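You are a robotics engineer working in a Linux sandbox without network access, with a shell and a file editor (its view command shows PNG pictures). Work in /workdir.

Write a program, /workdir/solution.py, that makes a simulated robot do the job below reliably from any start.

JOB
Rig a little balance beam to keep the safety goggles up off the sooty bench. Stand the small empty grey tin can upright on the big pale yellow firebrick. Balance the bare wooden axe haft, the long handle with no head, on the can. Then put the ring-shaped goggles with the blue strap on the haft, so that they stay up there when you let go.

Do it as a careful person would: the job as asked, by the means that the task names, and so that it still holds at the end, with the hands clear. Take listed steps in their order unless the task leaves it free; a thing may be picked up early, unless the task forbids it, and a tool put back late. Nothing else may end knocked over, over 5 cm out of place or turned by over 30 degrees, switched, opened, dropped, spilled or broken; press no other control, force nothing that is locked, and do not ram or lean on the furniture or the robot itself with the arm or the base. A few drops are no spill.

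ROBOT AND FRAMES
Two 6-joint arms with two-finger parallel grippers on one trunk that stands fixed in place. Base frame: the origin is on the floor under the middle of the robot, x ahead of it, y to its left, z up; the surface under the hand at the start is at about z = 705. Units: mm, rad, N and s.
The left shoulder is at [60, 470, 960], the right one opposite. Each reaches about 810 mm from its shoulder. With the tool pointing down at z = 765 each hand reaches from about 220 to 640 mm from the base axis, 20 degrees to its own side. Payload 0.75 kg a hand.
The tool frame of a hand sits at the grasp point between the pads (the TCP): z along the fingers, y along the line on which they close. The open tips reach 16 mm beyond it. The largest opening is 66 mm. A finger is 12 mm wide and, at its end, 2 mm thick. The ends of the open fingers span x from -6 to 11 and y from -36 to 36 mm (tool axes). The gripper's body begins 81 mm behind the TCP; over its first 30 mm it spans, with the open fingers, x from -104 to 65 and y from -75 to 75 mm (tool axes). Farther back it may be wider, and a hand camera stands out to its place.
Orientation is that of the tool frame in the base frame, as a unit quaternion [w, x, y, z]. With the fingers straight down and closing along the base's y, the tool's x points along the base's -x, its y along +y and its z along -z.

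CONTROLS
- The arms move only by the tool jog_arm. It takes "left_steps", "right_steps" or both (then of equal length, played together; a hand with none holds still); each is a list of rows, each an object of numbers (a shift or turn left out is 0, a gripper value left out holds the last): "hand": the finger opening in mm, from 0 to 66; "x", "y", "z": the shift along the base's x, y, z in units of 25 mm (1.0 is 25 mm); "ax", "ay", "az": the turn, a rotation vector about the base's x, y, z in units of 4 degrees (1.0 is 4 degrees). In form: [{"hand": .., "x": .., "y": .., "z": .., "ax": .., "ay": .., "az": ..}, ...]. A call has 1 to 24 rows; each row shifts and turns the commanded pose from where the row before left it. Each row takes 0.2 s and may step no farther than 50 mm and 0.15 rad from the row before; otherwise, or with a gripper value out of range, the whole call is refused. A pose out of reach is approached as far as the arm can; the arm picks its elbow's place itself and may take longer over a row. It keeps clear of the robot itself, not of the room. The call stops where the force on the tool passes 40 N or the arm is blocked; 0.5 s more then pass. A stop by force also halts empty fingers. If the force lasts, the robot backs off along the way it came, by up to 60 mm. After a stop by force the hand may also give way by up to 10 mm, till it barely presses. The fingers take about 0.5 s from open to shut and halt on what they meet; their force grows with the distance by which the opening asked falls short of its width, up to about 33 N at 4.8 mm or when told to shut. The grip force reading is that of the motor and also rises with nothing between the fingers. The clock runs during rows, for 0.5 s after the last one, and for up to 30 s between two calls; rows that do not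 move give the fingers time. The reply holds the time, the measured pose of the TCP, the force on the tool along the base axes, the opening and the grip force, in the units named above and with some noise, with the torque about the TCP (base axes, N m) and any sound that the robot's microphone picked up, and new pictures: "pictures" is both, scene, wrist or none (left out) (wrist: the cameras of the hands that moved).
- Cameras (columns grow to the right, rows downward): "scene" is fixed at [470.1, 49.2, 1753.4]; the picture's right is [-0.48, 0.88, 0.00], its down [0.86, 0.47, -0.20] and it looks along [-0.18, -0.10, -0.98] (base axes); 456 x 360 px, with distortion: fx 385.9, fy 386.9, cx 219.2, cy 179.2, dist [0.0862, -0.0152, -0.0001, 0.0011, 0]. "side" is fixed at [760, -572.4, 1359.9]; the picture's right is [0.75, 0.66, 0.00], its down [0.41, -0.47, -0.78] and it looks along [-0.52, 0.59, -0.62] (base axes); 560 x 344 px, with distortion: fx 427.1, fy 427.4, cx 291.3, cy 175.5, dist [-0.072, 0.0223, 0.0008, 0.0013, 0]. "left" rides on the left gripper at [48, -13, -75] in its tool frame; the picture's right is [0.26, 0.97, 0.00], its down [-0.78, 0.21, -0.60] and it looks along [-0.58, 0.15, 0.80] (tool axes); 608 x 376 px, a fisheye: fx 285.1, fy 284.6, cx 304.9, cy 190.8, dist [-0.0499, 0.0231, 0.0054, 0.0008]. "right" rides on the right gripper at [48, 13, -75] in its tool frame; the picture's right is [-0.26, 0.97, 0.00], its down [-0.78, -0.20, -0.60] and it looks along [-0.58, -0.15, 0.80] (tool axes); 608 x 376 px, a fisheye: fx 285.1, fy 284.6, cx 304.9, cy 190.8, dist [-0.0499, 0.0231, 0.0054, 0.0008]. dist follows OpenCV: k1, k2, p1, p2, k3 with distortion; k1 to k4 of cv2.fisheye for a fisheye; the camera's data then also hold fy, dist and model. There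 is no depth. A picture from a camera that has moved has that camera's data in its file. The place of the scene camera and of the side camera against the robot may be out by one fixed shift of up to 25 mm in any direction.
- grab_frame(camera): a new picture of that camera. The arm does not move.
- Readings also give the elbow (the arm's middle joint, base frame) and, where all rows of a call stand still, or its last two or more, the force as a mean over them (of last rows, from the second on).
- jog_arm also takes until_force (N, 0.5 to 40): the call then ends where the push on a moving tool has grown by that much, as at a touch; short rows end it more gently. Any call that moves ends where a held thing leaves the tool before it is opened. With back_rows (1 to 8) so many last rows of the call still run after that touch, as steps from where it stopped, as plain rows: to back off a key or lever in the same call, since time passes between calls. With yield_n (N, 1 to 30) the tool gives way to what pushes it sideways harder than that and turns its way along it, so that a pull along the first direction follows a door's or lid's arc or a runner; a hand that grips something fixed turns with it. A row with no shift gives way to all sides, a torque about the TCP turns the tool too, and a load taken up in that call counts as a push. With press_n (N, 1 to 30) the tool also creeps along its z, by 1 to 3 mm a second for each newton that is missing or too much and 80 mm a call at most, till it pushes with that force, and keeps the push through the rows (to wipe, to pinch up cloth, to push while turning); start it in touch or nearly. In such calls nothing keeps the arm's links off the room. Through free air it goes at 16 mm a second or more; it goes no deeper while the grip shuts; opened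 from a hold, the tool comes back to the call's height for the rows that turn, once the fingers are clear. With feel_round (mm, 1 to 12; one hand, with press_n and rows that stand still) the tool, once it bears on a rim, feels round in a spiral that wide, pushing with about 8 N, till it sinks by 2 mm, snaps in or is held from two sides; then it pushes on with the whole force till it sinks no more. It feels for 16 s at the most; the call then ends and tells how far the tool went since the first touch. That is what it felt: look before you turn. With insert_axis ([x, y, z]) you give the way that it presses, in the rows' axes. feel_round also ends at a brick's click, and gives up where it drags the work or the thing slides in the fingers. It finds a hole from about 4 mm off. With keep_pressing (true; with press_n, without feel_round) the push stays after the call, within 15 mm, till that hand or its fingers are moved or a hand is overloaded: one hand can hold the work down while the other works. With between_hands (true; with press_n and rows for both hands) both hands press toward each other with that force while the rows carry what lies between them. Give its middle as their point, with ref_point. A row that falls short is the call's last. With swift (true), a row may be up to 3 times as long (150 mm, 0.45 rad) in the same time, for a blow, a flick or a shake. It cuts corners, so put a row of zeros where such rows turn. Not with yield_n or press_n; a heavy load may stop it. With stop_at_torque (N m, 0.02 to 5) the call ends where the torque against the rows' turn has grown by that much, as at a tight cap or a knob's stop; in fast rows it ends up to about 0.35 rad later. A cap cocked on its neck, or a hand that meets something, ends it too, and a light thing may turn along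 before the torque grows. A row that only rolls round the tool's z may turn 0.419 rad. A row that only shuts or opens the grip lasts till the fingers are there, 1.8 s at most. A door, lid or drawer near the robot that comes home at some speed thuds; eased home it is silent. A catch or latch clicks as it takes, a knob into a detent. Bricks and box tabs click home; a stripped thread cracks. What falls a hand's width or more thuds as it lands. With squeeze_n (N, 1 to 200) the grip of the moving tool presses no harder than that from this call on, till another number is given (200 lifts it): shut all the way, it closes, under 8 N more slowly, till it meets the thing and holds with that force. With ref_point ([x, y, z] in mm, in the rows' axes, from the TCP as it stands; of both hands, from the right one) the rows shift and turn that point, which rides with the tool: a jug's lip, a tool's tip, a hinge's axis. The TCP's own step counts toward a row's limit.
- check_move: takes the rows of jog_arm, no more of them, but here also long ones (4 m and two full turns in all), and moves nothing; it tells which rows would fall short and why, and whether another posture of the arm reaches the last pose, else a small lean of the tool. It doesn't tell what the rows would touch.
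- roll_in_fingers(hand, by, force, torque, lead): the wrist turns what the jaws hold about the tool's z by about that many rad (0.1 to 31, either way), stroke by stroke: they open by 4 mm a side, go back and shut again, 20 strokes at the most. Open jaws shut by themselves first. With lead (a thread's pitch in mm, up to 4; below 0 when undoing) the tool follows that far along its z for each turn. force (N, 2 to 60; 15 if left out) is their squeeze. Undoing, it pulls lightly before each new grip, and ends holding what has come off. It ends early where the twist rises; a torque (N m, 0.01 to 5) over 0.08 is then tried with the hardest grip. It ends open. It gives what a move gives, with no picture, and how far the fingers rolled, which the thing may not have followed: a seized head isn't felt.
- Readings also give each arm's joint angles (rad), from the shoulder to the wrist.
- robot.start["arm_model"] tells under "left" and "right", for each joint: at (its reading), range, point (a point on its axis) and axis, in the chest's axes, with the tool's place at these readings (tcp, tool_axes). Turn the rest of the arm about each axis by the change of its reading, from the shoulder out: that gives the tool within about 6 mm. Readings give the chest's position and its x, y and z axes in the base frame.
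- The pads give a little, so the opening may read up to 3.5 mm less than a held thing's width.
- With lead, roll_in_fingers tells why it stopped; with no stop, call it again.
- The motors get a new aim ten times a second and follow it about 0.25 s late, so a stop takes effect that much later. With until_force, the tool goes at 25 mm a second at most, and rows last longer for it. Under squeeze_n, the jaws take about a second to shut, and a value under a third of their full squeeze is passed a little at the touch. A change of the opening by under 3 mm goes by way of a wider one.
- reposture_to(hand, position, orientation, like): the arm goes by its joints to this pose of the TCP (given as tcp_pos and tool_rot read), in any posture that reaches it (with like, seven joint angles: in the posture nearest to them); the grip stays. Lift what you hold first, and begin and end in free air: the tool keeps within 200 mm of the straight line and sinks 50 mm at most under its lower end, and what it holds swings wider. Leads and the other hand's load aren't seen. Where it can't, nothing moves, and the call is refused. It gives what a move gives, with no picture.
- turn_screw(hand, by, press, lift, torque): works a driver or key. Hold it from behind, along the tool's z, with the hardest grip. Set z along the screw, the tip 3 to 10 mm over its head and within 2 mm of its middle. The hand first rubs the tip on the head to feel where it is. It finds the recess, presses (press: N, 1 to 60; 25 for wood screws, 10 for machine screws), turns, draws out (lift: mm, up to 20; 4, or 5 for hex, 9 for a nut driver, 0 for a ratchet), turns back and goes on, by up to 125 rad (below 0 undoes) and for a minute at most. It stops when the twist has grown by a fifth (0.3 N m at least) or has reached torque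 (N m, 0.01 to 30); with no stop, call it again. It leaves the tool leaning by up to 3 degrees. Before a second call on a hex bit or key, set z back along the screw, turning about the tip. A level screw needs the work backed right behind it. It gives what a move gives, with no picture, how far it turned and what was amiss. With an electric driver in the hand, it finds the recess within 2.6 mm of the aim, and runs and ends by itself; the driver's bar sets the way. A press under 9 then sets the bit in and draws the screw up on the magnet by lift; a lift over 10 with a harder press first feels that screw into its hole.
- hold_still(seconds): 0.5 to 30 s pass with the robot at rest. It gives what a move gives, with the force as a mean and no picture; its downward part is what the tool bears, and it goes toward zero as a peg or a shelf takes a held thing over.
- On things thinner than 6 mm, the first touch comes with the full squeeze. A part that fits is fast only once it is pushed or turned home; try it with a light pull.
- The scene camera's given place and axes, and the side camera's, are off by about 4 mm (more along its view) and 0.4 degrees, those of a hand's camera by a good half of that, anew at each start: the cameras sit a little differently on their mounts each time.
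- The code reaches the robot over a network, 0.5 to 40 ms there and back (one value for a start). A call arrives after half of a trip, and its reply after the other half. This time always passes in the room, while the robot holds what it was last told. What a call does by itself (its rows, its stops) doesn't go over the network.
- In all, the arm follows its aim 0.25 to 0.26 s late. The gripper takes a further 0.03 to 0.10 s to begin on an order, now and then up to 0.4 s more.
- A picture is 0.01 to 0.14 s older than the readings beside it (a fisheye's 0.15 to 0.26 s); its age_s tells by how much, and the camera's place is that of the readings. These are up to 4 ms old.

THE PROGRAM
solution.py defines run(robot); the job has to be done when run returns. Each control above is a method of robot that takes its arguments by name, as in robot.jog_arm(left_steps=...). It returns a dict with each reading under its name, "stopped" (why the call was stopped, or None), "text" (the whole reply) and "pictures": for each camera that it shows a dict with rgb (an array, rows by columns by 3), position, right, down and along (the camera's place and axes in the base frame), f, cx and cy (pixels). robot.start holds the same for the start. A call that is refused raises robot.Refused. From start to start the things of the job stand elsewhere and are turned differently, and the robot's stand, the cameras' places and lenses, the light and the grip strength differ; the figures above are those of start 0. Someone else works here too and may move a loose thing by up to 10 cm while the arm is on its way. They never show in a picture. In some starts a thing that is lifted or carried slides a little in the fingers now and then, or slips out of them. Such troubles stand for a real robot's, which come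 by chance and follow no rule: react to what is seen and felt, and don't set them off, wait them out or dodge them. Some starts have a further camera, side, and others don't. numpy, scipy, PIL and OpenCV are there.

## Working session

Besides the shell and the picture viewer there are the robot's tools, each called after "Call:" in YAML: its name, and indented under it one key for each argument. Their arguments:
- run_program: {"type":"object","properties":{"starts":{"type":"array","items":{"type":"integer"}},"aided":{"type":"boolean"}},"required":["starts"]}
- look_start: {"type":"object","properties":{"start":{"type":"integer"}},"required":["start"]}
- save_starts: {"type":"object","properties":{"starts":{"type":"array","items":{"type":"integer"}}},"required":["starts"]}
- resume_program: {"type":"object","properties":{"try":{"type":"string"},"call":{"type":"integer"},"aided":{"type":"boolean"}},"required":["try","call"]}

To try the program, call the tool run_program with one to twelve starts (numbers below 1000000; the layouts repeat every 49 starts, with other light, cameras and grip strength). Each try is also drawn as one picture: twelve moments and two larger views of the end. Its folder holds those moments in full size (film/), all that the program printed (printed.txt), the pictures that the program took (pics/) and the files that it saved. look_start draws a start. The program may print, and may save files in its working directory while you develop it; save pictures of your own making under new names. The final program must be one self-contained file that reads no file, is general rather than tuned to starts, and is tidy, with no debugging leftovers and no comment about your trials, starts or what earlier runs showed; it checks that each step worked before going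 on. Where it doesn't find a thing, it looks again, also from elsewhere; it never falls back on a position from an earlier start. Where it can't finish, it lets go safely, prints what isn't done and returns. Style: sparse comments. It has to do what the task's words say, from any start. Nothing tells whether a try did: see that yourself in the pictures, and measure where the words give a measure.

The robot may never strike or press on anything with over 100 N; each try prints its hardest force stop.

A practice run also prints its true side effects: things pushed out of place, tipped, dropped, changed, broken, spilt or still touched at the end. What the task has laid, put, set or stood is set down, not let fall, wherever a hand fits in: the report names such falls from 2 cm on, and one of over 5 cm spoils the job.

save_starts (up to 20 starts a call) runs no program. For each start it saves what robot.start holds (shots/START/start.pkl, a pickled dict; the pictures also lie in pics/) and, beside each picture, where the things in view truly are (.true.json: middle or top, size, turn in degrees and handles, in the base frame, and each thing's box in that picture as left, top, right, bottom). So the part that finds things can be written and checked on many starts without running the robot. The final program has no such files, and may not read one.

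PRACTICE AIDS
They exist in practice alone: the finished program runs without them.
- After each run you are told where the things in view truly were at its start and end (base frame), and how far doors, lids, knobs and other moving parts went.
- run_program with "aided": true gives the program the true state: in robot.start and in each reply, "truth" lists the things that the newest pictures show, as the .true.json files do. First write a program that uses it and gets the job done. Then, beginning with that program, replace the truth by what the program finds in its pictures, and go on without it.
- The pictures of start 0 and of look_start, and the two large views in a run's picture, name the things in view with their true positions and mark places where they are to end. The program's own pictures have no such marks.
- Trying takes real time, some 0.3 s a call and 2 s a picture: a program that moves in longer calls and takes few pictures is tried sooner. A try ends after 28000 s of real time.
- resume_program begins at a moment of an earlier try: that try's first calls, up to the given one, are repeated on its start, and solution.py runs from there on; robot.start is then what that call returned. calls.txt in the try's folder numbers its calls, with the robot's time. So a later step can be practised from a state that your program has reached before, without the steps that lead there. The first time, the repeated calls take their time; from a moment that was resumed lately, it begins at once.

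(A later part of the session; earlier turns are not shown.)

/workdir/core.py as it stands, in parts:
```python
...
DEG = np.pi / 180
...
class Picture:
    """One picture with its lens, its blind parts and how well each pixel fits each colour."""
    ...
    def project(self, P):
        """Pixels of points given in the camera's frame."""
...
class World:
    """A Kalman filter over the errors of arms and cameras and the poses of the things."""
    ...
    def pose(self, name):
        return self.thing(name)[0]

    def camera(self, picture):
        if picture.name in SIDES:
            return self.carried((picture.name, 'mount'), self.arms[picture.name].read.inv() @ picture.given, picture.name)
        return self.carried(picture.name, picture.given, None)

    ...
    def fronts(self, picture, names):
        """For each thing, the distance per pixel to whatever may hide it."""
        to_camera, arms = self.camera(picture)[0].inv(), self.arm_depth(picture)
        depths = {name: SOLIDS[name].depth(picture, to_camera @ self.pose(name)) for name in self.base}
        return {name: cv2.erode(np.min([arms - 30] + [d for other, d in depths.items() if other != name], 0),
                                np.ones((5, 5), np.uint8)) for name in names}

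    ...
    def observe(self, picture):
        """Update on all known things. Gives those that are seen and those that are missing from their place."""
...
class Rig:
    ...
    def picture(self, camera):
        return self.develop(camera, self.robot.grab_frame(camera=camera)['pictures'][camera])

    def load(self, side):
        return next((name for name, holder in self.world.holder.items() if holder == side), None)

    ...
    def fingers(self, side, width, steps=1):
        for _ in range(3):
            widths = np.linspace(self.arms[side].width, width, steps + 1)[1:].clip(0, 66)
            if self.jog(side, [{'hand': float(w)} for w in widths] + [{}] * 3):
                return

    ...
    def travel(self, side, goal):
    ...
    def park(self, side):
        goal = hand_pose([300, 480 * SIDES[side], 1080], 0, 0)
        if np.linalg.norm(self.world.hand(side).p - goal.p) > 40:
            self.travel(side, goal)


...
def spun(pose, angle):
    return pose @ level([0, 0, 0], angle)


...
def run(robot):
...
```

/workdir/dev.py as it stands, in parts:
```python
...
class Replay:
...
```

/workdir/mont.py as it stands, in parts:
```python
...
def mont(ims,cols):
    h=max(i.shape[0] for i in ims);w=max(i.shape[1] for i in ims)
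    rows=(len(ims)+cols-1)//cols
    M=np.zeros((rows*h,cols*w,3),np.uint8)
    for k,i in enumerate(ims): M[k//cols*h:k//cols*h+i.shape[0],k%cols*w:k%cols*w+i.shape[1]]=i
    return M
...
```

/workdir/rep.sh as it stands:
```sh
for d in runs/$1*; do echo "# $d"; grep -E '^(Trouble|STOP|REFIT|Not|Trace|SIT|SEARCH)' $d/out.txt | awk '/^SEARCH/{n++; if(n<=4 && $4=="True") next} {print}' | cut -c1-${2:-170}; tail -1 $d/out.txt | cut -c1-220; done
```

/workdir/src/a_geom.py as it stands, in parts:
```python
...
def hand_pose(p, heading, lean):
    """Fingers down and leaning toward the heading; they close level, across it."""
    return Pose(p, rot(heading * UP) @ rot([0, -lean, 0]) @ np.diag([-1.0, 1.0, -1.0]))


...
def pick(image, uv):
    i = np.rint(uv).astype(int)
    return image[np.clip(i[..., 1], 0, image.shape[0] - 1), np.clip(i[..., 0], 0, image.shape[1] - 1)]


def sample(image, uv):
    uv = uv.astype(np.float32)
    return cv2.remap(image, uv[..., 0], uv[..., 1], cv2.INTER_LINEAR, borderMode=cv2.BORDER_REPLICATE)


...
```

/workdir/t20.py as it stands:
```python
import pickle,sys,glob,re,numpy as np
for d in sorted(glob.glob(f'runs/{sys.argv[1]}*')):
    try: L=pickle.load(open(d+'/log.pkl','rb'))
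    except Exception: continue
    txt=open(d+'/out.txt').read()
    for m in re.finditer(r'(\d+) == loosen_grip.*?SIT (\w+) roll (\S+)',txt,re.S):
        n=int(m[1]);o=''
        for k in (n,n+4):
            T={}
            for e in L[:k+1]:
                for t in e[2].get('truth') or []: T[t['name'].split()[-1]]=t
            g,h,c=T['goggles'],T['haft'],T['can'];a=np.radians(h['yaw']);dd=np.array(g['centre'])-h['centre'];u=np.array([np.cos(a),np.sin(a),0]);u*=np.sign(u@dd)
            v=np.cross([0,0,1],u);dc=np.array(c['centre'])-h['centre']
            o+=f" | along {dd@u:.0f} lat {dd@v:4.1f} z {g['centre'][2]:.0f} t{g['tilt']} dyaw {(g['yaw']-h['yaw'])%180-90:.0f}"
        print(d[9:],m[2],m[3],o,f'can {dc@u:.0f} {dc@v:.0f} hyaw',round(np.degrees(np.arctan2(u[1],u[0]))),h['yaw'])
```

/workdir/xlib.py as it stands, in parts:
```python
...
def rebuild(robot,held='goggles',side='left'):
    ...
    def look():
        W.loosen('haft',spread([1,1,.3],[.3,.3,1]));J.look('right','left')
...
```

```bash
cd /workdir; python3 t20.py 019; sh rep.sh 019 130 | grep -vE '^(truth|SIT)' | head -50; awk '/WATCH/{f=1} f' runs/019_start47/out.txt | cut -c1-165 | awk '/== survey/{exit} {print}' | tail -22
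```

```text
start0 True -0.3  | along 16 lat  1.0 z 941 t10 dyaw 3 | along 17 lat  0.6 z 937 t7 dyaw 2 can -1 -2 hyaw -82 98.0
start19 True 1.8  | along 18 lat  0.2 z 941 t11 dyaw 1 | along 20 lat  1.2 z 937 t7 dyaw 1 can -1 0 hyaw -120 -120.0
start20 True 1.2  | along 19 lat  0.6 z 941 t10 dyaw 1 | along 19 lat  2.3 z 937 t7 dyaw 2 can -1 0 hyaw -129 -129.0
start21 True 0.4  | along 18 lat  0.2 z 941 t10 dyaw 1 | along 19 lat  0.7 z 937 t7 dyaw 1 can 0 0 hyaw -120 -120.0
start22 True 3.8  | along 13 lat -1.0 z 940 t10 dyaw 1 | along 14 lat  2.7 z 937 t8 dyaw 0 can -0 -1 hyaw -67 113.0
start25 True 2.5  | along 19 lat  1.5 z 941 t11 dyaw 2 | along 19 lat  3.8 z 937 t7 dyaw 2 can -1 -1 hyaw -60 -60.0
start26 True 3.0  | along 23 lat -0.6 z 940 t10 dyaw 0 | along 24 lat  1.3 z 937 t8 dyaw 0 can 5 1 hyaw -86 -86.0
start28 True 0.5  | along 18 lat  0.2 z 941 t11 dyaw 1 | along 18 lat  0.2 z 937 t7 dyaw 1 can -2 -1 hyaw -113 -113.0
start29 True 0.8  | along 20 lat  1.2 z 941 t11 dyaw 1 | along 21 lat  1.7 z 937 t7 dyaw 1 can 1 -0 hyaw -120 -120.0
start30 True 3.2  | along 18 lat -0.1 z 940 t10 dyaw 1 | along 20 lat  1.7 z 937 t8 dyaw 0 can -1 2 hyaw -119 -119.0
start47 False -12.4  | along 17 lat -1.4 z 942 t11 dyaw 1 | along 17 lat -10.9 z 935 t14 dyaw -1 can 2 2 hyaw -72 -72.0
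start47 False -16.2  | along 17 lat -0.1 z 942 t11 dyaw 0 | along 16 lat -16.9 z 934 t18 dyaw -3 can 3 2 hyaw -69 -69.0
start9 True -0.4  | along 20 lat -1.4 z 941 t10 dyaw 0 | along 22 lat -1.8 z 937 t7 dyaw 0 can 1 -0 hyaw -119 -119.0
# runs/019_start0
# runs/019_start19
REFIT can right [147.0, 0.01] [96.0, 0.87]
Trouble: can moved
REFIT can right [102.0, 0.38] [103.0, 0.7]
# runs/019_start20
REFIT can right [160.0, 0.04] [159.0, 0.97]
Trouble: can moved
# runs/019_start21
# runs/019_start22
REFIT can right [71.0, 0.61] [70.0, 0.87]
REFIT haft side [65.0, 0.67] [60.0, 0.94]
# runs/019_start25
REFIT can right [98.0, 0.4] [91.0, 0.93]
Trouble: can moved
REFIT can left [66.0, 0.48] [77.0, 0.8]
Trouble: haft slipped out of the fingers
SEARCH 106 haft: True  b[11  0  0] c[11 -1  0]t0/0 h[11  0  1]t0/5 g[10 -1  0]t0/1 ([329.0, -86.0, 716.0], 5) 18s
Trouble: haft slipped out of the fingers
STOP stopped in row 1 (left hand): the held thing left the tool; the commanded pose is now the measured one
SEARCH 144 haft: True  b[3 1 0] c[4 1 0]t0/0 h[ 6 -3 10]t0/5 ([405.0, 16.0, 716.0], 5) 21s
SEARCH 148 goggles: True  b[3 1 0] c[4 1 0]t0/0 h[ 6 -3 10]t0/5 g[6 1 0]t0/1 ([446.0, 351.0, 742.0], 1) 1s
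# runs/019_start26
REFIT goggles left [193.0, 0.0] [156.0, 0.86]
Trouble: goggles moved
# runs/019_start28
REFIT can right [71.0, 0.5] [68.0, 0.75]
# runs/019_start29
# runs/019_start30
REFIT haft right [38.0, 0.55] [38.0, 0.95]
REFIT haft left [47.0, 0.51] [47.0, 0.78]
# runs/019_start47
SEARCH 339 goggles: False  ([410.0, 266.0, 37.0], 1) 7s
SEARCH 344 goggles: False  ([410.0, 266.0, 37.0], 1) 7s
SEARCH 349 goggles: False  ([410.0, 266.0, 37.0], 1) 7s
SEARCH 354 goggles: False  ([410.0, 266.0, 37.0], 1) 7s
SEARCH 360 goggles: False  ([410.0, 266.0, 37.0], 1) 6s
SEARCH 365 goggles: False  ([410.0, 266.0, 37.0], 1) 6s
SEARCH 370 goggles: False  ([410.0, 266.0, 37.0], 1) 8s
Trouble: goggles not found
SEARCH 379 goggles: False  ([410.0, 266.0, 37.0], 1) 8s
SEARCH 384 goggles: False  ([410.0, 266.0, 37.0], 1) 9s
SEARCH 389 goggles: False  ([410.0, 266.0, 37.0], 1) 9s
SEARCH 394 goggles: False  ([410.0, 266.0, 37.0], 1) 9s
SEARCH 400 goggles: False  ([410.0, 266.0, 37.0], 1) 8s
SEARCH 405 goggles: False  ([410.0, 266.0, 37.0], 1) 9s
SEARCH 410 goggles: False  ([410.0, 266.0, 37.0], 1) 9s
Trouble: goggles not found
Not done: goggles on the haft.
# runs/019_start9
313 l n2 to [547  84 954] miss [-0.3 -1.  -0.4] [ 0.1  0.4 -0.3] F[ 1  0 -1] w44.9 play[ 2 25  6  4  4  4]
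314   right b78:1.00 c111:0.99 h197:0.80 g123:0.56   b[10 -4 -1] c[10 -5  0]t0/0 h[ 5 -7  5]t1/5 g*[ 9 -6  2]t10/11
315   left  b4:0.75 c0:0.00 h77:0.71 g118:0.93   b[ 9 -5 -1] c[10 -5  0]t0/0 h[ 5 -7  5]t1/5 g*[ 9 -6  2]t10/11
316 l n4 to [547  83 947] miss [-0.8 -1.9 -3.2] [-0.3  0.2  0.3] F[-14  16   1] w44.9 play[ 2 25  6  4  4  4]
317   right b79:1.00 c108:1.00 h182:0.85 g122:0.59   b[ 9 -5 -1] c[10 -5  0]t0/0 h[ 5 -8  5]t1/5 g*[10 -6  2]t10/10
318   left  b4:0.75 c0:0.00 h74:0.71 g121:0.93   b[ 9 -5 -1] c[10 -5  0]t0/0 h[ 5 -8  5]t1/5 g*[10 -6  2]t10/10
319 l n5 to [546  83 947] miss [-1.7 -1.9 -4.1] [ 0.1  0.7 -0.2] F[-3  6  6] w44.9 play[ 2 25  6  4  4  4]
319 == loosen_grip left
319 == fingers left 56 2
       width 56.2
321   right b79:1.00 c91:0.96 h201:0.72 g160:0.62   b[10 -5  0] c[11 -4  0]t0/0 h[ 7 -8  6]t1/5 g[12 -7  2]t17/17
322   left  b0:0.00 c22:0.32 h83:0.81 g123:0.96   b[10 -5  0] c[11 -4  0]t0/0 h[ 7 -8  6]t1/5 g[11 -6  1]t17/18
323   right b79:0.98 c96:0.98 h207:0.66 g154:0.68   b[10 -5  0] c[11 -4  0]t0/0 h[ 6 -8  6]t1/5 g[11 -5  1]t17/18
324   left  b0:0.00 c22:0.21 h86:0.77 g124:0.94   b[10 -5  0] c[11 -4  0]t0/0 h[ 6 -8  6]t1/5 g[11 -6  1]t17/18
SIT False roll -16.2 notch [-40.3  -2.9  21.1] true tilt 18
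324 == let_go left
324 == fingers left 66 5
       width 64.0
326 l n7 to [532  80 982] miss [-0.3  1.7 -1.8] [0.  0.  0.1] F[ 1 -1 -9] w63.9 play[ 2 25  6  4  4  4]
327 l n4 to [ 533   78 1023] miss [0.4 1.6 3.3] [ 0.2 -0.5  0.4] F[-19  19  -7] w64.2 play[ 2 25  6  4  4  4]
328   right b79:0.99 c96:1.00 h206:0.78 g176:0.03 MISSING ['goggles']  b[10 -5  0] c[11 -4  0]t0/0 h[ 6 -8  6]t1/5 g[ 258 -213  844]t17/15
329   left  b0:0.00 c32:1.00 h96:0.81 g125:0.03 MISSING ['goggles']  b[10 -5  0] c[11 -4  0]t0/0 h[ 6 -8  6]t1/5 g[ 138 -244  898]t17/1
```

```bash
cd /workdir; awk '/WATCH/{f=1} f' runs/019_start47/out.txt | cut -c1-165 | awk '/== survey/{exit} {print}' | grep -vE '^ *[0-9]+ l n1 ' | head -42; grep PLAN runs/019_start47/out.txt; ls runs/019_start47/pics | tail -300 | grep -E '^(29|30|31|32)' | grep png | tr '\n' ' '
```

```text
WATCH ['right', 'left']
240   right b77:0.99 c125:0.98 h199:0.83 g131:0.53   b[ 8 -5 -1] c[ 9 -5  1]t1/0 h[ 7 -6  4]t0/5 g*[ 9 -6  1]t7/7
241   left  b0:0.00 c0:0.00 h64:0.86 g81:0.85   b[ 8 -5 -1] c[ 9 -5  1]t1/0 h[ 7 -6  4]t0/5 g*[ 9 -4  2]t7/7
242   scene b36:0.99 c12:0.60 h132:0.85 g115:0.49   b[ 8 -5 -1] c[ 9 -4  1]t1/0 h[ 7 -5  4]t0/5 g*[ 8 -4  2]t7/7
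243   side  b97:0.97 c53:1.00 h154:0.94 g155:0.90   b[ 9 -5 -1] c[ 9 -4  1]t1/0 h[ 7 -5  4]t0/5 g*[ 8 -4  2]t7/7
244 l n5 to [545  80 965] miss [-1.8  0.3  1.8] [-0.1 -0.3  0. ] F[ 18 -22  -1] w45.1 play[ 3 20  4  3  4  5]
246   right b75:1.00 c120:1.00 h203:0.83 g122:0.57   b[ 9 -5 -1] c[ 9 -4  1]t1/0 h[ 7 -6  4]t0/5 g*[ 9 -5  1]t10/11
247   left  b0:0.00 c0:0.00 h65:0.77 g80:0.75   b[ 9 -5 -1] c[ 9 -4  1]t1/0 h[ 7 -5  4]t0/5 g*[ 9 -5  1]t10/11
248 l n2 to [545  81 959] miss [ 0.   0.1 -2.4] [ 0.2  0.3 -0.2] F[ 14 -17   0] w45.1 play[ 3 20  3  3  3  3]
253   right b75:1.00 c104:0.99 h201:0.76 g124:0.55   b[ 9 -5 -1] c[ 9 -4  1]t1/0 h[ 7 -6  4]t0/5 g*[ 9 -6  2]t10/11
254   left  b0:0.00 c0:0.00 h62:0.71 g79:0.80   b[ 9 -5 -1] c[ 9 -4  1]t1/0 h[ 7 -5  4]t0/5 g*[ 9 -6  2]t10/11
255 l n4 to [544  81 952] miss [-1.3 -0.3 -2.2] [-0.7  1.2  0.6] F[ 10 -13   9] w45.1 play[ 3 23  5  3  4  3]
256   right b74:1.00 c103:1.00 h206:0.85 g133:0.47   b[ 9 -5 -1] c[ 9 -5  1]t1/0 h[ 6 -7  4]t0/5 g*[ 9 -5  0]t10/10
257   left  b0:0.00 c0:0.00 h65:0.73 g75:0.78   b[ 9 -5 -1] c[ 9 -5  1]t1/0 h[ 6 -7  4]t0/5 g*[ 9 -5  0]t10/10
258 l n3 to [543  82 965] miss [ 1.4 -1.5  4.4] [ 0.4 -1.1 -0.8] F[ 1 -2 -9] w45.1 play[ 3 23  5  3  4  3]
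259 l n2 to [543  82 965] miss [1.8 2.2 0.6] [ 0.2 -0.3  0.1] F[ 8 -9 -5] w45.1 play[ 3 23  5  3  4  3]
262   right b76:0.99 c125:1.00 h201:0.85 g119:0.55   b[ 9 -5 -1] c[ 9 -5  0]t1/0 h[ 6 -7  4]t0/5 g*[ 9 -6  1]t10/11
263   left  b0:0.00 c0:0.00 h63:0.79 g77:0.75   b[ 9 -5 -1] c[ 9 -5  1]t1/0 h[ 7 -7  4]t0/5 g*[ 9 -6  0]t10/11
264 l n2 to [543  81 959] miss [ 1.4 -1.8  2.6] [-0.2 -0.2  0.2] F[ 2 -4  4] w45.1 play[ 3 23  7  3  3  3]
269   right b76:0.99 c106:1.00 h201:0.84 g123:0.58   b[ 9 -5 -1] c[ 9 -5  0]t0/0 h[ 7 -7  4]t0/5 g*[ 9 -6  1]t10/11
270   left  b0:0.00 c0:0.00 h62:0.69 g78:0.82   b[ 9 -5 -1] c[ 9 -5  0]t0/0 h[ 7 -7  4]t0/5 g*[ 9 -6  1]t10/11
271 l n4 to [543  81 952] miss [-1.3 -1.7 -1.9] [ 0.1  0.4 -0.2] F[-10  12   1] w45.1 play[ 3 24  4  4  2  3]
272   right b76:0.99 c103:1.00 h198:0.80 g128:0.50   b[ 9 -5 -1] c[ 9 -5  0]t0/1 h[ 7 -7  4]t0/5 g*[ 9 -5  1]t10/11
273   left  b0:0.00 c0:0.00 h62:0.71 g74:0.76   b[ 9 -5 -1] c[ 9 -5  0]t0/0 h[ 7 -7  4]t0/5 g*[ 9 -6  1]t10/11
274 l n3 to [542  82 965] miss [1.5 2.6 1.5] [ 0.2 -0.5  0. ] F[  1   0 -10] w45.1 play[ 3 24  4  4  2  3]
276   right b76:0.99 c118:0.99 h197:0.84 g120:0.54   b[ 9 -5 -1] c[ 9 -5  0]t0/0 h[ 6 -6  4]t0/5 g*[ 9 -6  1]t10/10
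277   left  b0:0.00 c0:0.00 h62:0.78 g74:0.77   b[ 9 -5 -1] c[ 9 -5  0]t0/0 h[ 6 -6  4]t0/5 g*[ 9 -6  0]t10/10
278 l n2 to [543  83 958] miss [-1.  -0.8 -1.7] [-0.2  0.4 -0. ] F[ 16 -21  -1] w45.1 play[ 2 27  7  7  5  5]
281   right b76:1.00 c106:1.00 h197:0.89 g120:0.56   b[ 9 -4 -1] c[ 9 -5  0]t0/0 h[ 6 -7  4]t0/5 g*[ 8 -6  1]t10/11
282   left  b0:0.00 c0:0.00 h61:0.70 g77:0.79   b[ 9 -4 -1] c[ 9 -5  0]t0/0 h[ 6 -7  4]t0/5 g*[ 8 -7  1]t10/11
283 l n4 to [543  83 952] miss [-1.4 -1.  -2. ] [-0.2  0.4  0.3] F[ 4 -6 10] w45.1 play[ 2 27  7  3  5  3]
284   right b78:0.97 c101:1.00 h199:0.88 g123:0.52   b[ 9 -4 -1] c[ 9 -5  0]t0/0 h[ 6 -7  4]t0/5 g*[ 8 -6  1]t10/10
285   left  b0:0.00 c0:0.00 h62:0.79 g81:0.83   b[ 9 -4 -1] c[ 9 -5  0]t0/0 h[ 6 -7  4]t0/5 g*[ 8 -6  1]t10/10
286 l n3 to [542  82 965] miss [1.7 1.4 2.4] [ 0.3 -0.5 -0.2] F[-11  14  -4] w45.1 play[ 2 27  7  3  5  3]
288   right b78:0.97 c112:1.00 h201:0.72 g121:0.50   b[ 9 -4 -1] c[ 9 -4  0]t0/0 h[ 7 -7  4]t0/5 g*[ 8 -6  1]t10/10
289   left  b0:0.00 c0:0.00 h63:0.69 g77:0.76   b[ 9 -4 -1] c[ 9 -4  0]t0/0 h[ 6 -7  4]t0/5 g*[ 9 -6  1]t10/10
290 l n2 to [542  82 959] miss [ 0.8 -0.  -3. ] [ 0.3  0.2 -0.2] F[ 5 -5  4] w45.1 play[ 2 25  5  3  4  3]
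294   right b78:1.00 c105:0.99 h197:0.83 g124:0.56   b[ 9 -4 -1] c[ 9 -4  0]t0/0 h[ 6 -7  4]t0/5 g*[ 9 -6  1]t10/10
295   left  b0:0.00 c0:0.00 h64:0.64 g74:0.76   b[ 9 -4 -1] c[ 9 -4  0]t0/0 h[ 6 -7  4]t0/5 g*[ 9 -7  1]t10/10
296 l n3 to [542  83 952] miss [-0.7 -0.9 -3.2] [0.2 0.5 0.1] F[-1  4  4] w45.1 play[ 2 25  6  4  4  4]
297   right b78:1.00 c104:1.00 h197:0.87 g121:0.53   b[ 9 -4 -1] c[ 9 -4  0]t0/0 h[ 6 -7  4]t0/5 g*[ 9 -6  2]t10/11
298   left  b0:0.00 c0:0.00 h64:0.57 g75:0.70   b[ 9 -4 -1] c[ 9 -4  0]t0/0 h[ 6 -7  4]t0/5 g*[ 9 -6  1]t10/11
PLAN can c8.0 28.0 right lean 55 at [  8.7 -43.  117.8] op 42 3s
PLAN haft c12.4 ASIDE[330.   0. 705.]90 left lean 10 at [ 0.   0.  20.6] op 56 16s
PLAN goggles c7.7 ASIDE[400. 350. 705.]90 left lean 10 at [  0. -59.  60.] op 66 11s
PLAN haft c5.3 1.83 left lean 45 at [ 0.   0.  20.5] op 56 1s
PLAN goggles c2.1 -1.57 left lean 45 at [  0. -59.  60.] op 66 0s
292_right.png 293_left.png 295_right.png 296_left.png 299_right.png 300_left.png 305_right.png 306_left.png 308_right.png 309_left.png 312_right.png 313_left.png 318_right.png 319_left.png 321_right.png 322_left.png 325_right.png 327_left.png 328_right.png 329_left.png 
```

```bash
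cd /workdir; cat mont.py | head -20; python3 - <<'E'
import cv2,numpy as np,pickle
from mont import mont
L=pickle.load(open('runs/019_start47/log.pkl','rb'))
ims=[]
for n in (297,298,323,324):
    p=list(L[n][2]['pictures'].values())[0]['rgb'][...,::-1]
    ims.append(np.ascontiguousarray(p))
import glob
for n in (297,298):
    ims.append(cv2.imread(glob.glob(f'runs/019_start47/ov/{n}_*')[0]))
cv2.imwrite('v/a.png',mont(ims,2))
E
```

```text
import sys,pickle,cv2,numpy as np
def mont(ims,cols):
    h=max(i.shape[0] for i in ims);w=max(i.shape[1] for i in ims)
    rows=(len(ims)+cols-1)//cols
    M=np.zeros((rows*h,cols*w,3),np.uint8)
    for k,i in enumerate(ims): M[k//cols*h:k//cols*h+i.shape[0],k%cols*w:k%cols*w+i.shape[1]]=i
    return M
if __name__=='__main__':
    cam=sys.argv[1];a,b=int(sys.argv[2]),int(sys.argv[3]);cols=int(sys.argv[4])
    ims=[]
    for s in range(a,b):
        d=pickle.load(open(f'shots/{s}/start.pkl','rb'))
        im=d['pictures'][cam]['rgb'][...,::-1].copy()
        cv2.putText(im,str(s),(5,20),0,0.7,(0,255,0),2);ims.append(im)
    cv2.imwrite(f'v/m_{cam}_{a}.png',mont(ims,cols))
```

View /workdir/v/a.png

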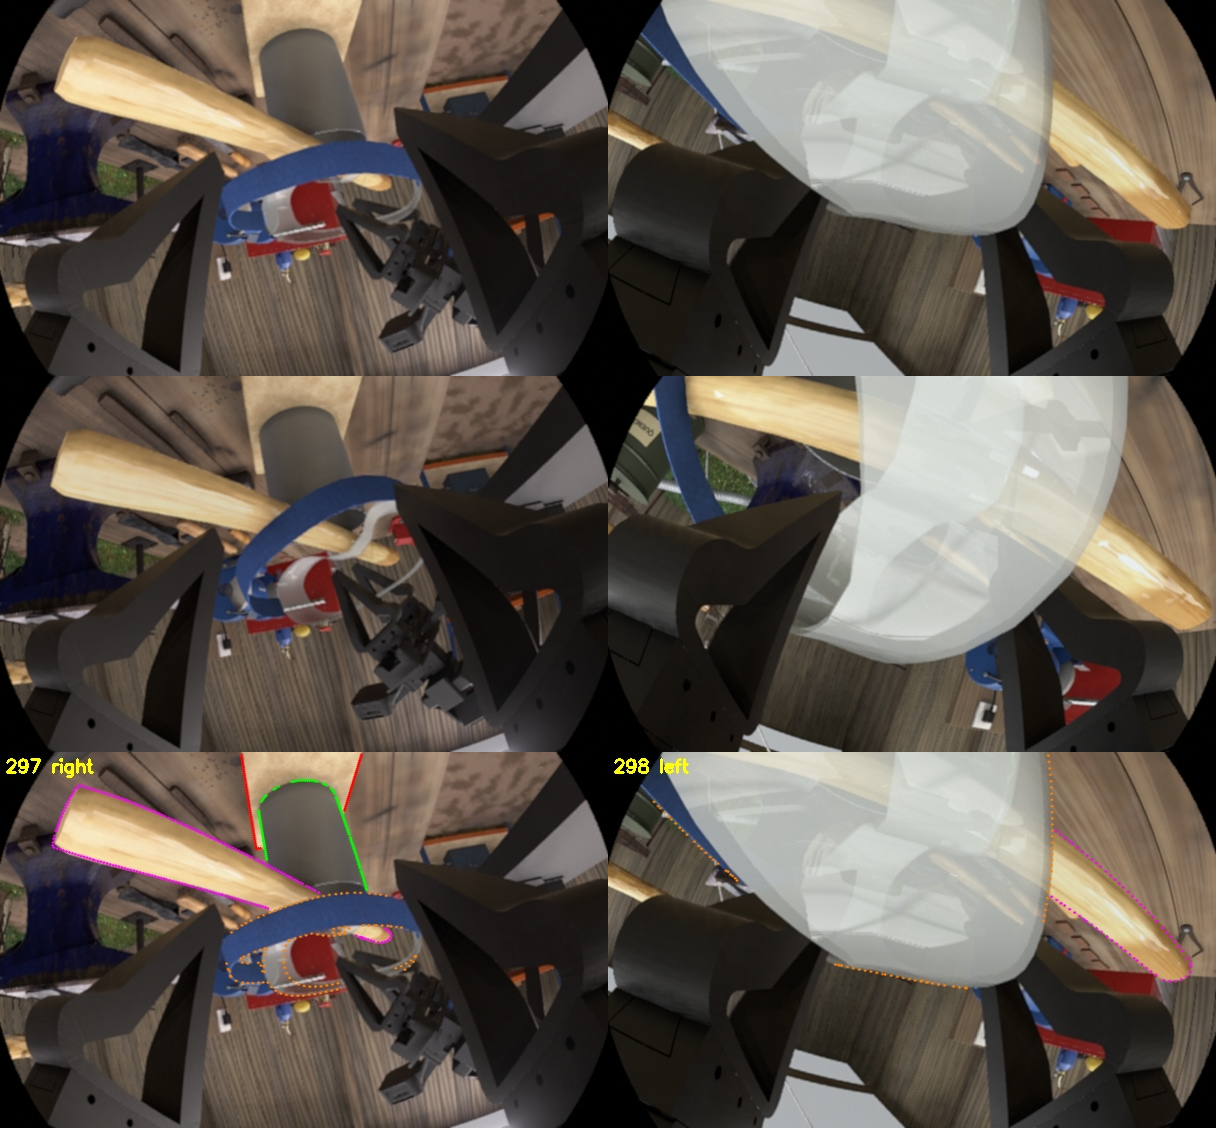

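```bash
cd /workdir; cp core.py runs/core_019.py; ls *.py | tr '\n' ' '; cat > rp.py <<'E'
"""replay a run, snapshot wrist pictures that show the haft"""
import sys,pickle,importlib.util,numpy as np,io,contextlib,copy
import dev
d=sys.argv[1]
import core as C
R=dev.Replay(d+'/log.pkl');out=[]
def truth():
    T={}
    for e in R.log[:R.i+1]:
        for t in e[2].get('truth') or []: T[t['name'].split()[-1].replace('fire','')]=t
    return T
obs=C.World.observe
def obs2(W,pic):
    r=obs(W,pic)
    if pic.name in C.SIDES and 'haft' in r[0] and not W.holder['haft']:
        fr=W.fronts(pic,['haft'])['haft']
        out.append(dict(i=R.i,pic=pic.name,data=list(R.log[R.i][2]['pictures'].values())[0],blind=pic.blind,bench=pic.bench_colour,cam=W.camera(pic)[0],
            poses={n:W.pose(n) for n in W.base},front=fr.astype(np.float16),truth=truth(),seen=r[0],holder=dict(W.holder)))
    return r
C.World.observe=obs2
try: C.run(R)
except SystemExit as e: print(e)
print(d,R.i,len(R.log),len(out));pickle.dump(out,open('snap/'+d.split('/')[-1]+'.pkl','wb'))
E
mkdir -p snap; export OMP_NUM_THREADS=1 OPENBLAS_NUM_THREADS=1; time (ls -d runs/019_start{0,19,20,21,22,26,28,29,30,47} | timeout 560 xargs -P2 -n1 python3 rp.py 2>&1 | grep -v Trouble)
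```

```text
ba.py core.py crop.py crops.py dev.py e1.py fit0.py jl.py kin.py mock.py mont.py ov.py snap.py solution.py solution_dev.py sub.py summ.py t1.py t10.py t11.py t12.py t13.py t14.py t15.py t2.py t20.py t3.py t4.py t5.py t6.py t7.py t8.py t9.py vis0.py xlib.py /workdir/rp.py:18: RuntimeWarning: overflow encountered in cast
  poses={n:W.pose(n) for n in W.base},front=fr.astype(np.float16),truth=truth(),seen=r[0],holder=dict(W.holder)))
/workdir/rp.py:18: RuntimeWarning: overflow encountered in cast
  poses={n:W.pose(n) for n in W.base},front=fr.astype(np.float16),truth=truth(),seen=r[0],holder=dict(W.holder)))
runs/019_start19 212 217 35
runs/019_start0 222 227 39
/workdir/rp.py:18: RuntimeWarning: overflow encountered in cast
  poses={n:W.pose(n) for n in W.base},front=fr.astype(np.float16),truth=truth(),seen=r[0],holder=dict(W.holder)))
/workdir/rp.py:18: RuntimeWarning: overflow encountered in cast
  poses={n:W.pose(n) for n in W.base},front=fr.astype(np.float16),truth=truth(),seen=r[0],holder=dict(W.holder)))
runs/019_start20 186 191 32
runs/019_start21 172 177 25
/workdir/rp.py:18: RuntimeWarning: overflow encountered in cast
  poses={n:W.pose(n) for n in W.base},front=fr.astype(np.float16),truth=truth(),seen=r[0],holder=dict(W.holder)))
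/workdir/rp.py:18: RuntimeWarning: overflow encountered in cast
  poses={n:W.pose(n) for n in W.base},front=fr.astype(np.float16),truth=truth(),seen=r[0],holder=dict(W.holder)))
runs/019_start22 181 186 28
runs/019_start26 198 203 33
/workdir/rp.py:18: RuntimeWarning: overflow encountered in cast
  poses={n:W.pose(n) for n in W.base},front=fr.astype(np.float16),truth=truth(),seen=r[0],holder=dict(W.holder)))
/workdir/rp.py:18: RuntimeWarning: overflow encountered in cast
  poses={n:W.pose(n) for n in W.base},front=fr.astype(np.float16),truth=truth(),seen=r[0],holder=dict(W.holder)))
runs/019_start28 179 184 24
/workdir/rp.py:18: RuntimeWarning: overflow encountered in cast
  poses={n:W.pose(n) for n in W.base},front=fr.astype(np.float16),truth=truth(),seen=r[0],holder=dict(W.holder)))
runs/019_start29 172 177 32
/workdir/rp.py:18: RuntimeWarning: overflow encountered in cast
  poses={n:W.pose(n) for n in W.base},front=fr.astype(np.float16),truth=truth(),seen=r[0],holder=dict(W.holder)))
runs/019_start30 173 178 29
Not done: goggles on the haft.
runs/019_start47 411 416 61
real	8m5.837s
user	12m1.365s
sys	0m21.134s
```

```bash
cd /workdir; cat > t21.py <<'E'
import pickle,glob,cv2,numpy as np,core as C
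rows=[]
for f in sorted(glob.glob('snap/019*.pkl')):
    for s in pickle.load(open(f,'rb')):
        h=s['poses']['haft'];T=s['truth']['haft']
        if np.cos(h.yaw()-np.radians(T['yaw']))<0: h=C.spun(h,np.pi)
        eye=h.inv()(s['cam'].p)-[0,0,11.3];r=np.hypot(eye[1],eye[2]);el=np.degrees(np.arctan2(eye[2],eye[1]))
        P=C.Picture(s['pic'],s['data'],None,s['bench'])
        n=np.array([0,-eye[2],eye[1]])/r
        xs,vs=np.meshgrid(np.arange(-250,250,0.42),np.arange(25,-25,-0.42))
        X=h(xs[...,None]*[1,0,0]+vs[...,None]*n+[0,0,11.3]);uv=P.project(s['cam'].inv()(X))
        vis=(C.pick(s['blind'],uv)==0)&(np.linalg.norm(X-s['cam'].p,axis=2)<C.pick(s['front'].astype(float),uv)+4)
        im=np.uint8(C.sample(P.rgb,uv))[...,::-1].copy();im[C.pick(s['blind'],uv)>0]//=3
        rows.append((vis[55:65].mean(),el,r,eye[0],f[14:-4],s['i'],im))
import sys
def best(lo,hi,k):
    c=[r for r in rows if lo<=abs(90-r[1])<=hi and r[0]>0.6];c.sort(key=lambda r:np.hypot(r[2],r[3])/r[0]**2);o=[];seen=set()
    for r in c:
        if (r[4],round(r[1]/15)) not in seen: seen.add((r[4],round(r[1]/15)));o.append(r)
    return o[:k]
o=best(0,20,3)+best(25,50,3)+best(52,100,4)
ims=[]
for r in o:
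    im=r[-1]
    for v in (-15,0,15): im[int((25-v)/.42),::6]=(255,0,0)
    cv2.putText(im,f'{r[4]} {r[5]} el{r[1]:.0f} r{r[2]:.0f} x{r[3]:.0f}',(5,14),0,0.5,(0,255,0),1);ims.append(im)
cv2.imwrite('v/a.png',np.vstack(ims))
E
python3 t21.py
```

```text
(no output)
```

View /workdir/v/a.png

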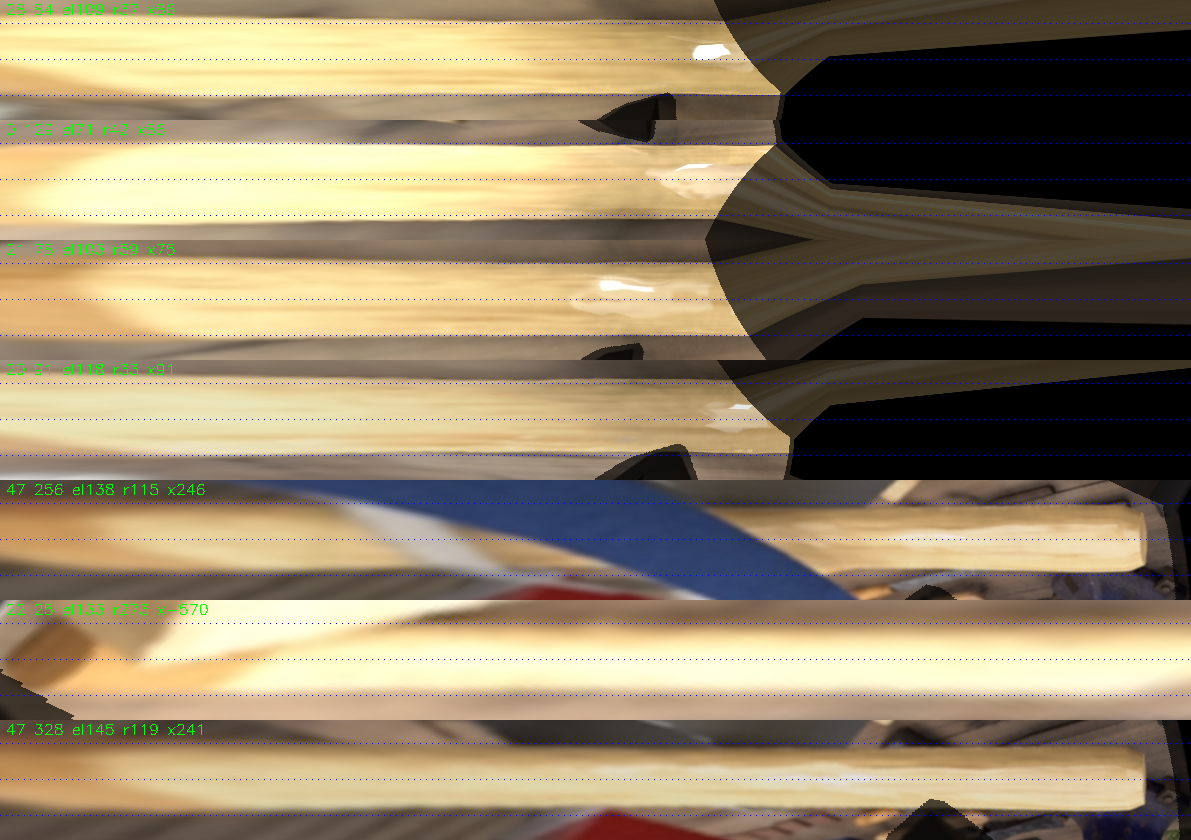

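```bash
cd /workdir; grep -E '==|PLAN' runs/019_start0/out.txt | tail -22 | tr '\n' ';'; sed -n '128,160p' runs/019_start0/calls.txt | cut -c1-50 | tr '\n' ';'; cat > solution.py <<'E'
import sys; sys.path.insert(0,'/workdir')
from xlib import *
@wrapper
def run(robot):
    J=rebuild(robot,held=None);W=J.world;out=[]
    for side,sg in (('right',-1),('left',1)):
        J.fingers(side,66)
        h=W.pose('haft')
        for dx,dy,dz,hd,ln in ((-120,0,-15,0,45),(-120,110,-15,0,45),(-120,110,40,0,35),(-60,110,100,0,0),(0,110,120,0,-25),(0,0,130,0,-25)):
            try:
                J.travel(side,hand_pose(h.p+[dx,sg*dy,dz],hd*DEG,ln*DEG))
            except Trouble as e: print('>',e);continue
            J.look(side,'scene','side');pic=J.picture(side);W.observe(pic)
            out.append(dict(i=len(robot.log)-1,pic=side,data=robot.log[-1][2]['pictures'][side],blind=pic.blind,bench=pic.bench_colour,cam=W.camera(pic)[0],poses={n:W.pose(n) for n in W.base},front=W.fronts(pic,['haft'])['haft'],truth=dict(robot.truth)))
        J.park(side)
    pickle.dump(out,open('snap.pkl','wb'))
E
```

```text
PLAN haft c4.0 1.7 left lean 40 at [ 0.   0.  20.9] op 56 1s;114 == pick_up haft;114 == fingers left 56;130 == grasp haft left 29 25;130 == fingers left 0;136 == set_down haft left;152 == let_go left;152 == fingers left 56 5;156 == survey;PLAN goggles c1.8 1.57 left lean 30 at [  0. -59.  60.] op 66 0s;161 == pick_up goggles;161 == fingers left 66;177 == grasp goggles left 42 25;177 == fingers left 0;183 == set_down goggles left;189 == watch left;189 == fingers right 66;206 == loosen_grip left;206 == fingers left 56 2;211 == let_go left;211 == fingers left 66 5;216 == survey;128 157.3 s jog_arm;129 157.3 s grab_frame;130 158.9 s jog_arm;131 160.4 s jog_arm;132 160.4 s grab_frame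;133 162.8 s jog_arm;134 162.8 s grab_frame;135 163.1 s grab_frame;136 163.4 s grab_frame;137 169.3 s jog_arm;138 171.0 s jog_arm;139 171.1 s grab_frame;140 171.5 s grab_frame;141 171.7 s grab_frame;142 173.3 s jog_arm;143 174.4 s jog_arm;144 175.3 s jog_arm;145 176.2 s jog_arm;146 176.2 s grab_frame;147 178.0 s jog_arm;148 178.9 s jog_arm;149 179.8 s jog_arm;150 179.8 s grab_frame;151 181.7 s jog_arm;152 181.7 s grab_frame;153 184.4 s jog_arm;154 186.7 s jog_arm;155 188.2 s jog_arm;156 188.2 s grab_frame;157 193.1 s jog_arm;158 193.1 s grab_frame;159 193.7 s grab_frame;160 194.0 s grab_frame;
```

Call:
resume_program:
  try: "019_start0"
  call: 157
  aided: true

```text
start 0: the program ran to its end; ended at 270 s after 58 calls; force stops 0; side effects: none; picture: runs/020_start0/film.png
truly, at the start (base frame, mm): tin water can middle [393.0, -308.0, 765.0], turned -74.0 degrees; yellow firebrick middle [486.0, -65.0, 737.0], turned -76.0 degrees; hickory axe haft middle [347.0, 172.0, 716.0], turned 95.0 degrees; safety goggles middle [506.0, 234.0, 742.0], turned -88.0 degrees
truly, at the end (base frame, mm): tin water can middle [473.0, -10.0, 829.0], turned -73.0 degrees; yellow firebrick middle [486.0, -65.0, 737.0], turned -76.0 degrees; hickory axe haft middle [473.0, -12.0, 899.0], turned 97.0 degrees; safety goggles middle [496.0, 347.0, 742.0], turned 60.0 degrees; vice jaw middle [202.0, 690.0, 775.0], slid to 0.0 (shut 0.0, open 80.0); outside callipers middle [428.0, 618.0, 709.0], turned 90.0 degrees; calliper leg middle [450.0, 586.0, 707.0], turned to 0.0 degrees (shut 0.0, open 60.0); beeswax tin middle [380.0, -670.0, 716.0], turned -90.0 degrees
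truly, parts that move: vice jaw slides from 0 (shut) to 80 (open) mm: 0 at the start, 0 to 0 on the way, 0 at the end; calliper leg turns from 0 (shut) to 60 (open) degrees: 0 at the start, 0 to 0 on the way, 0 at the end; vice screw bar turns from 0 (shut) to 200 (open) degrees: 0 at the start, 0 to 0 on the way, 0 at the end
> no clear way for the right hand
> no clear way for the right hand
> no clear way for the left hand
> no clear way for the left hand
```

```bash
cd /workdir; cp runs/020_start0/snap.pkl snap/020_start0.pkl; sed -e "s/snap\/019\*/snap\/020*/" -e "s/^o=best.*/o=rows/" t21.py > t22.py; python3 t22.py; grep -E 'right|left' runs/020_start0/out.txt | grep ' h' | cut -c1-140 | tail -12
```

```text
> no clear way for the right hand
> no clear way for the right hand
 39   left  b58:0.98 c220:0.88 h83:0.70 g161:0.92   b[ 0  0 -1] c[1 0 1]t0/0 h[1 0 0]t0/5 g[0 0 0]t0/1
 42   left  b58:0.97 c220:0.87 h80:0.73 g162:0.92   b[ 0  0 -1] c[1 0 1]t0/0 h[1 0 0]t0/5 g[0 0 0]t0/1
 44   left  b53:0.96 c102:0.97 h104:0.39 g184:0.89   b[ 0  0 -1] c[1 0 1]t0/0 h[1 0 0]t0/5 g[0 0 0]t0/1
 47   left  b53:0.95 c100:0.96 h105:0.41 g182:0.89   b[ 0  0 -1] c[1 0 1]t0/0 h[1 0 0]t0/5 g[0 0 0]t0/1
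 49   left  b56:0.96 c113:0.96 h93:0.47 g186:0.90   b[ 0  0 -1] c[1 0 1]t0/0 h[1 0 0]t0/5 g[0 0 0]t0/1
 52   left  b57:0.96 c109:0.96 h94:0.50 g183:0.93   b[ 0  0 -1] c[1 0 1]t0/0 h[1 0 0]t0/5 g[0 0 0]t0/1
 54   left  b28:0.94 c99:0.96 h96:0.90 g107:0.97   b[ 0  0 -1] c[1 0 1]t0/0 h[1 0 0]t0/5 g[0 0 0]t0/1
 57   left  b28:0.95 c99:0.97 h95:0.91 g106:0.96   b[ 0  0 -1] c[1 0 1]t0/0 h[1 0 0]t0/5 g[0 0 0]t0/1
> no clear way for the left hand
> no clear way for the left hand
```

View /workdir/v/a.png

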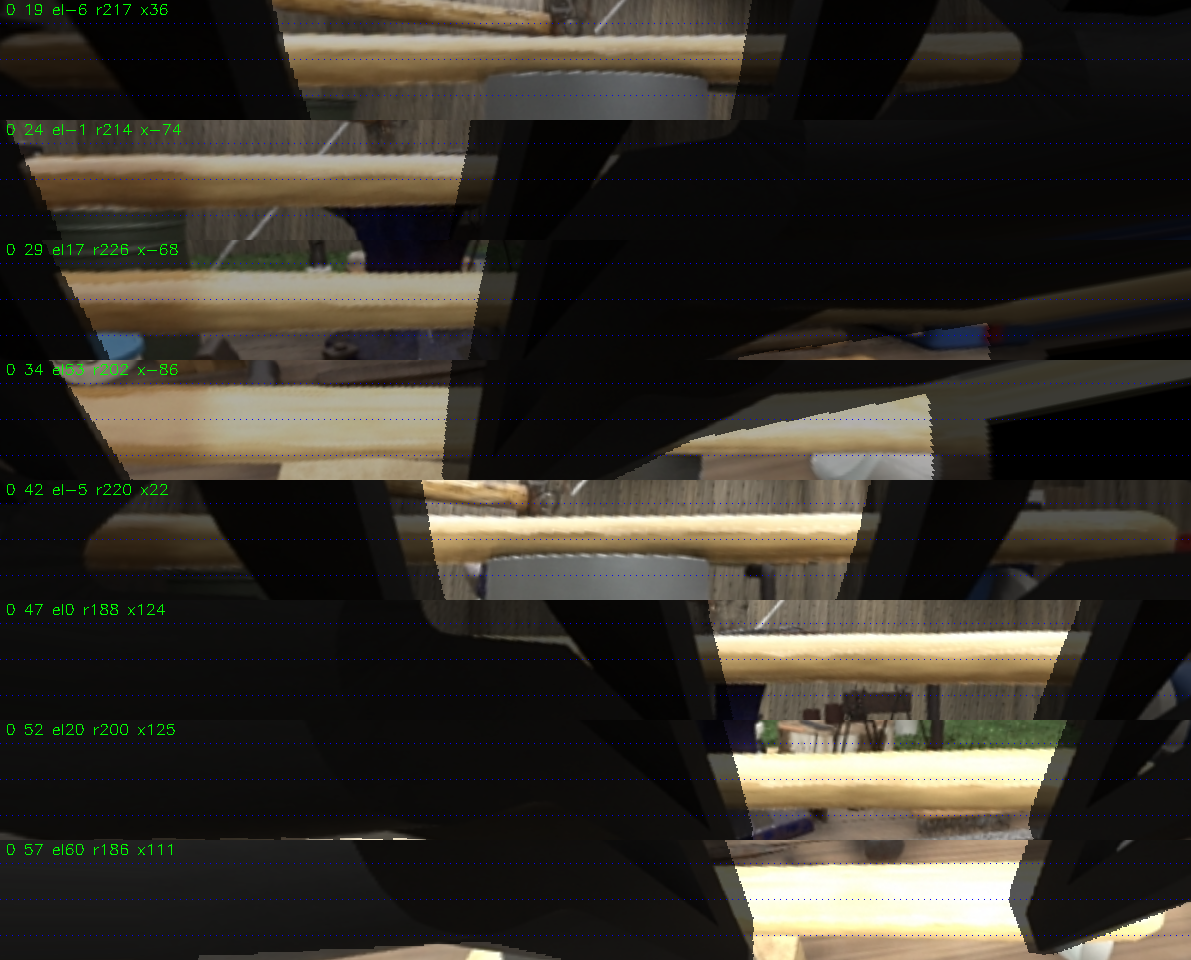

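```bash
cd /workdir; sed -i "s/o+=f\" | along {dd@u:.0f} lat {dd@v:4.1f} z {g\['centre'\]\[2\]:.0f} t{g\['tilt'\]} dyaw {(g\['yaw'\]-h\['yaw'\])%180-90:.0f}\"/o+=f\" | al {dd@u:.0f} lat {dd@v:4.1f} z {g['centre'][2]:.0f} t{g['tilt']} h{np.diff(g['foot_top_z'])[0]:.0f}\"/" t20.py; sed -i "s/== loosen_grip/== (?:loosen_grip|sit_level)/; s/f'can {dc@u:.0f} {dc@v:.0f} hyaw',round(np.degrees(np.arctan2(u\[1\],u\[0\]))),h\['yaw'\]/round(np.degrees(np.arctan2(u[1],u[0]))),h['foot_top_z'],re.findall(r'lean (\\\\d+)',txt)[-1]/" t20.py; python3 t20.py 018; python3 t20.py 019
```

```text
start10 True -3.8  | al 12 lat  0.2 z 942 t11 h106 | al 13 lat -0.6 z 937 t8 h107 -126 [886.0, 911.0] 20
start11 True -1.0  | al 18 lat -1.8 z 941 t10 h104 | al 19 lat -1.2 z 937 t7 h98 -125 [886.0, 912.0] 40
start15 True -0.8  | al 21 lat -2.0 z 942 t11 h105 | al 22 lat -0.6 z 937 t7 h99 -122 [886.0, 911.0] 55
start16 False -10.6  | al 18 lat -1.8 z 941 t11 h105 | al 18 lat -9.8 z 936 t13 h124 -118 [886.0, 911.0] 40
start17 True 1.3  | al 17 lat -0.3 z 942 t11 h104 | al 18 lat  0.4 z 937 t7 h100 -44 [886.0, 912.0] 20
start18 True 3.5  | al 18 lat  0.2 z 942 t11 h104 | al 20 lat  2.1 z 937 t8 h105 -120 [886.0, 911.0] 55
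start2 True -0.7  | al 19 lat -1.3 z 941 t10 h104 | al 21 lat -0.7 z 937 t7 h98 -117 [886.0, 912.0] 5
start43 False -12.0  | al 15 lat -2.9 z 944 t10 h105 | al 15 lat -11.2 z 935 t14 h128 -75 [886.0, 911.0] 25
start5 True -0.9  | al 19 lat -0.6 z 941 t10 h104 | al 20 lat -1.4 z 937 t7 h98 -127 [886.0, 912.0] 40
start6 True -0.5  | al 18 lat -2.5 z 941 t10 h104 | al 18 lat -1.2 z 937 t7 h96 -120 [886.0, 911.0] 50
start8 True 2.0  | al 16 lat -0.3 z 940 t10 h103 | al 16 lat  1.1 z 937 t7 h101 -44 [886.0, 912.0] 0
start0 True -0.3  | al 16 lat  1.0 z 941 t10 h105 | al 17 lat  0.6 z 937 t7 h96 -82 [886.0, 911.0] 30
start19 True 1.8  | al 18 lat  0.2 z 941 t11 h105 | al 20 lat  1.2 z 937 t7 h99 -120 [886.0, 912.0] 55
start20 True 1.2  | al 19 lat  0.6 z 941 t10 h105 | al 19 lat  2.3 z 937 t7 h97 -129 [886.0, 912.0] 45
start21 True 0.4  | al 18 lat  0.2 z 941 t10 h103 | al 19 lat  0.7 z 937 t7 h95 -120 [886.0, 912.0] 55
start22 True 3.8  | al 13 lat -1.0 z 940 t10 h104 | al 14 lat  2.7 z 937 t8 h105 -67 [886.0, 912.0] 20
start25 True 2.5  | al 19 lat  1.5 z 941 t11 h105 | al 19 lat  3.8 z 937 t7 h101 -60 [886.0, 912.0] 15
start26 True 3.0  | al 23 lat -0.6 z 940 t10 h102 | al 24 lat  1.3 z 937 t8 h103 -86 [886.0, 911.0] 15
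start28 True 0.5  | al 18 lat  0.2 z 941 t11 h107 | al 18 lat  0.2 z 937 t7 h96 -113 [886.0, 912.0] 35
start29 True 0.8  | al 20 lat  1.2 z 941 t11 h106 | al 21 lat  1.7 z 937 t7 h97 -120 [886.0, 911.0] 45
start30 True 3.2  | al 18 lat -0.1 z 940 t10 h102 | al 20 lat  1.7 z 937 t8 h103 -119 [886.0, 912.0] 55
start47 False -12.4  | al 17 lat -1.4 z 942 t11 h105 | al 17 lat -10.9 z 935 t14 h128 -72 [886.0, 912.0] 45
start47 False -16.2  | al 17 lat -0.1 z 942 t11 h108 | al 16 lat -16.9 z 934 t18 h136 -69 [886.0, 911.0] 45
start9 True -0.4  | al 20 lat -1.4 z 941 t10 h104 | al 22 lat -1.8 z 937 t7 h95 -119 [886.0, 911.0] 40
```

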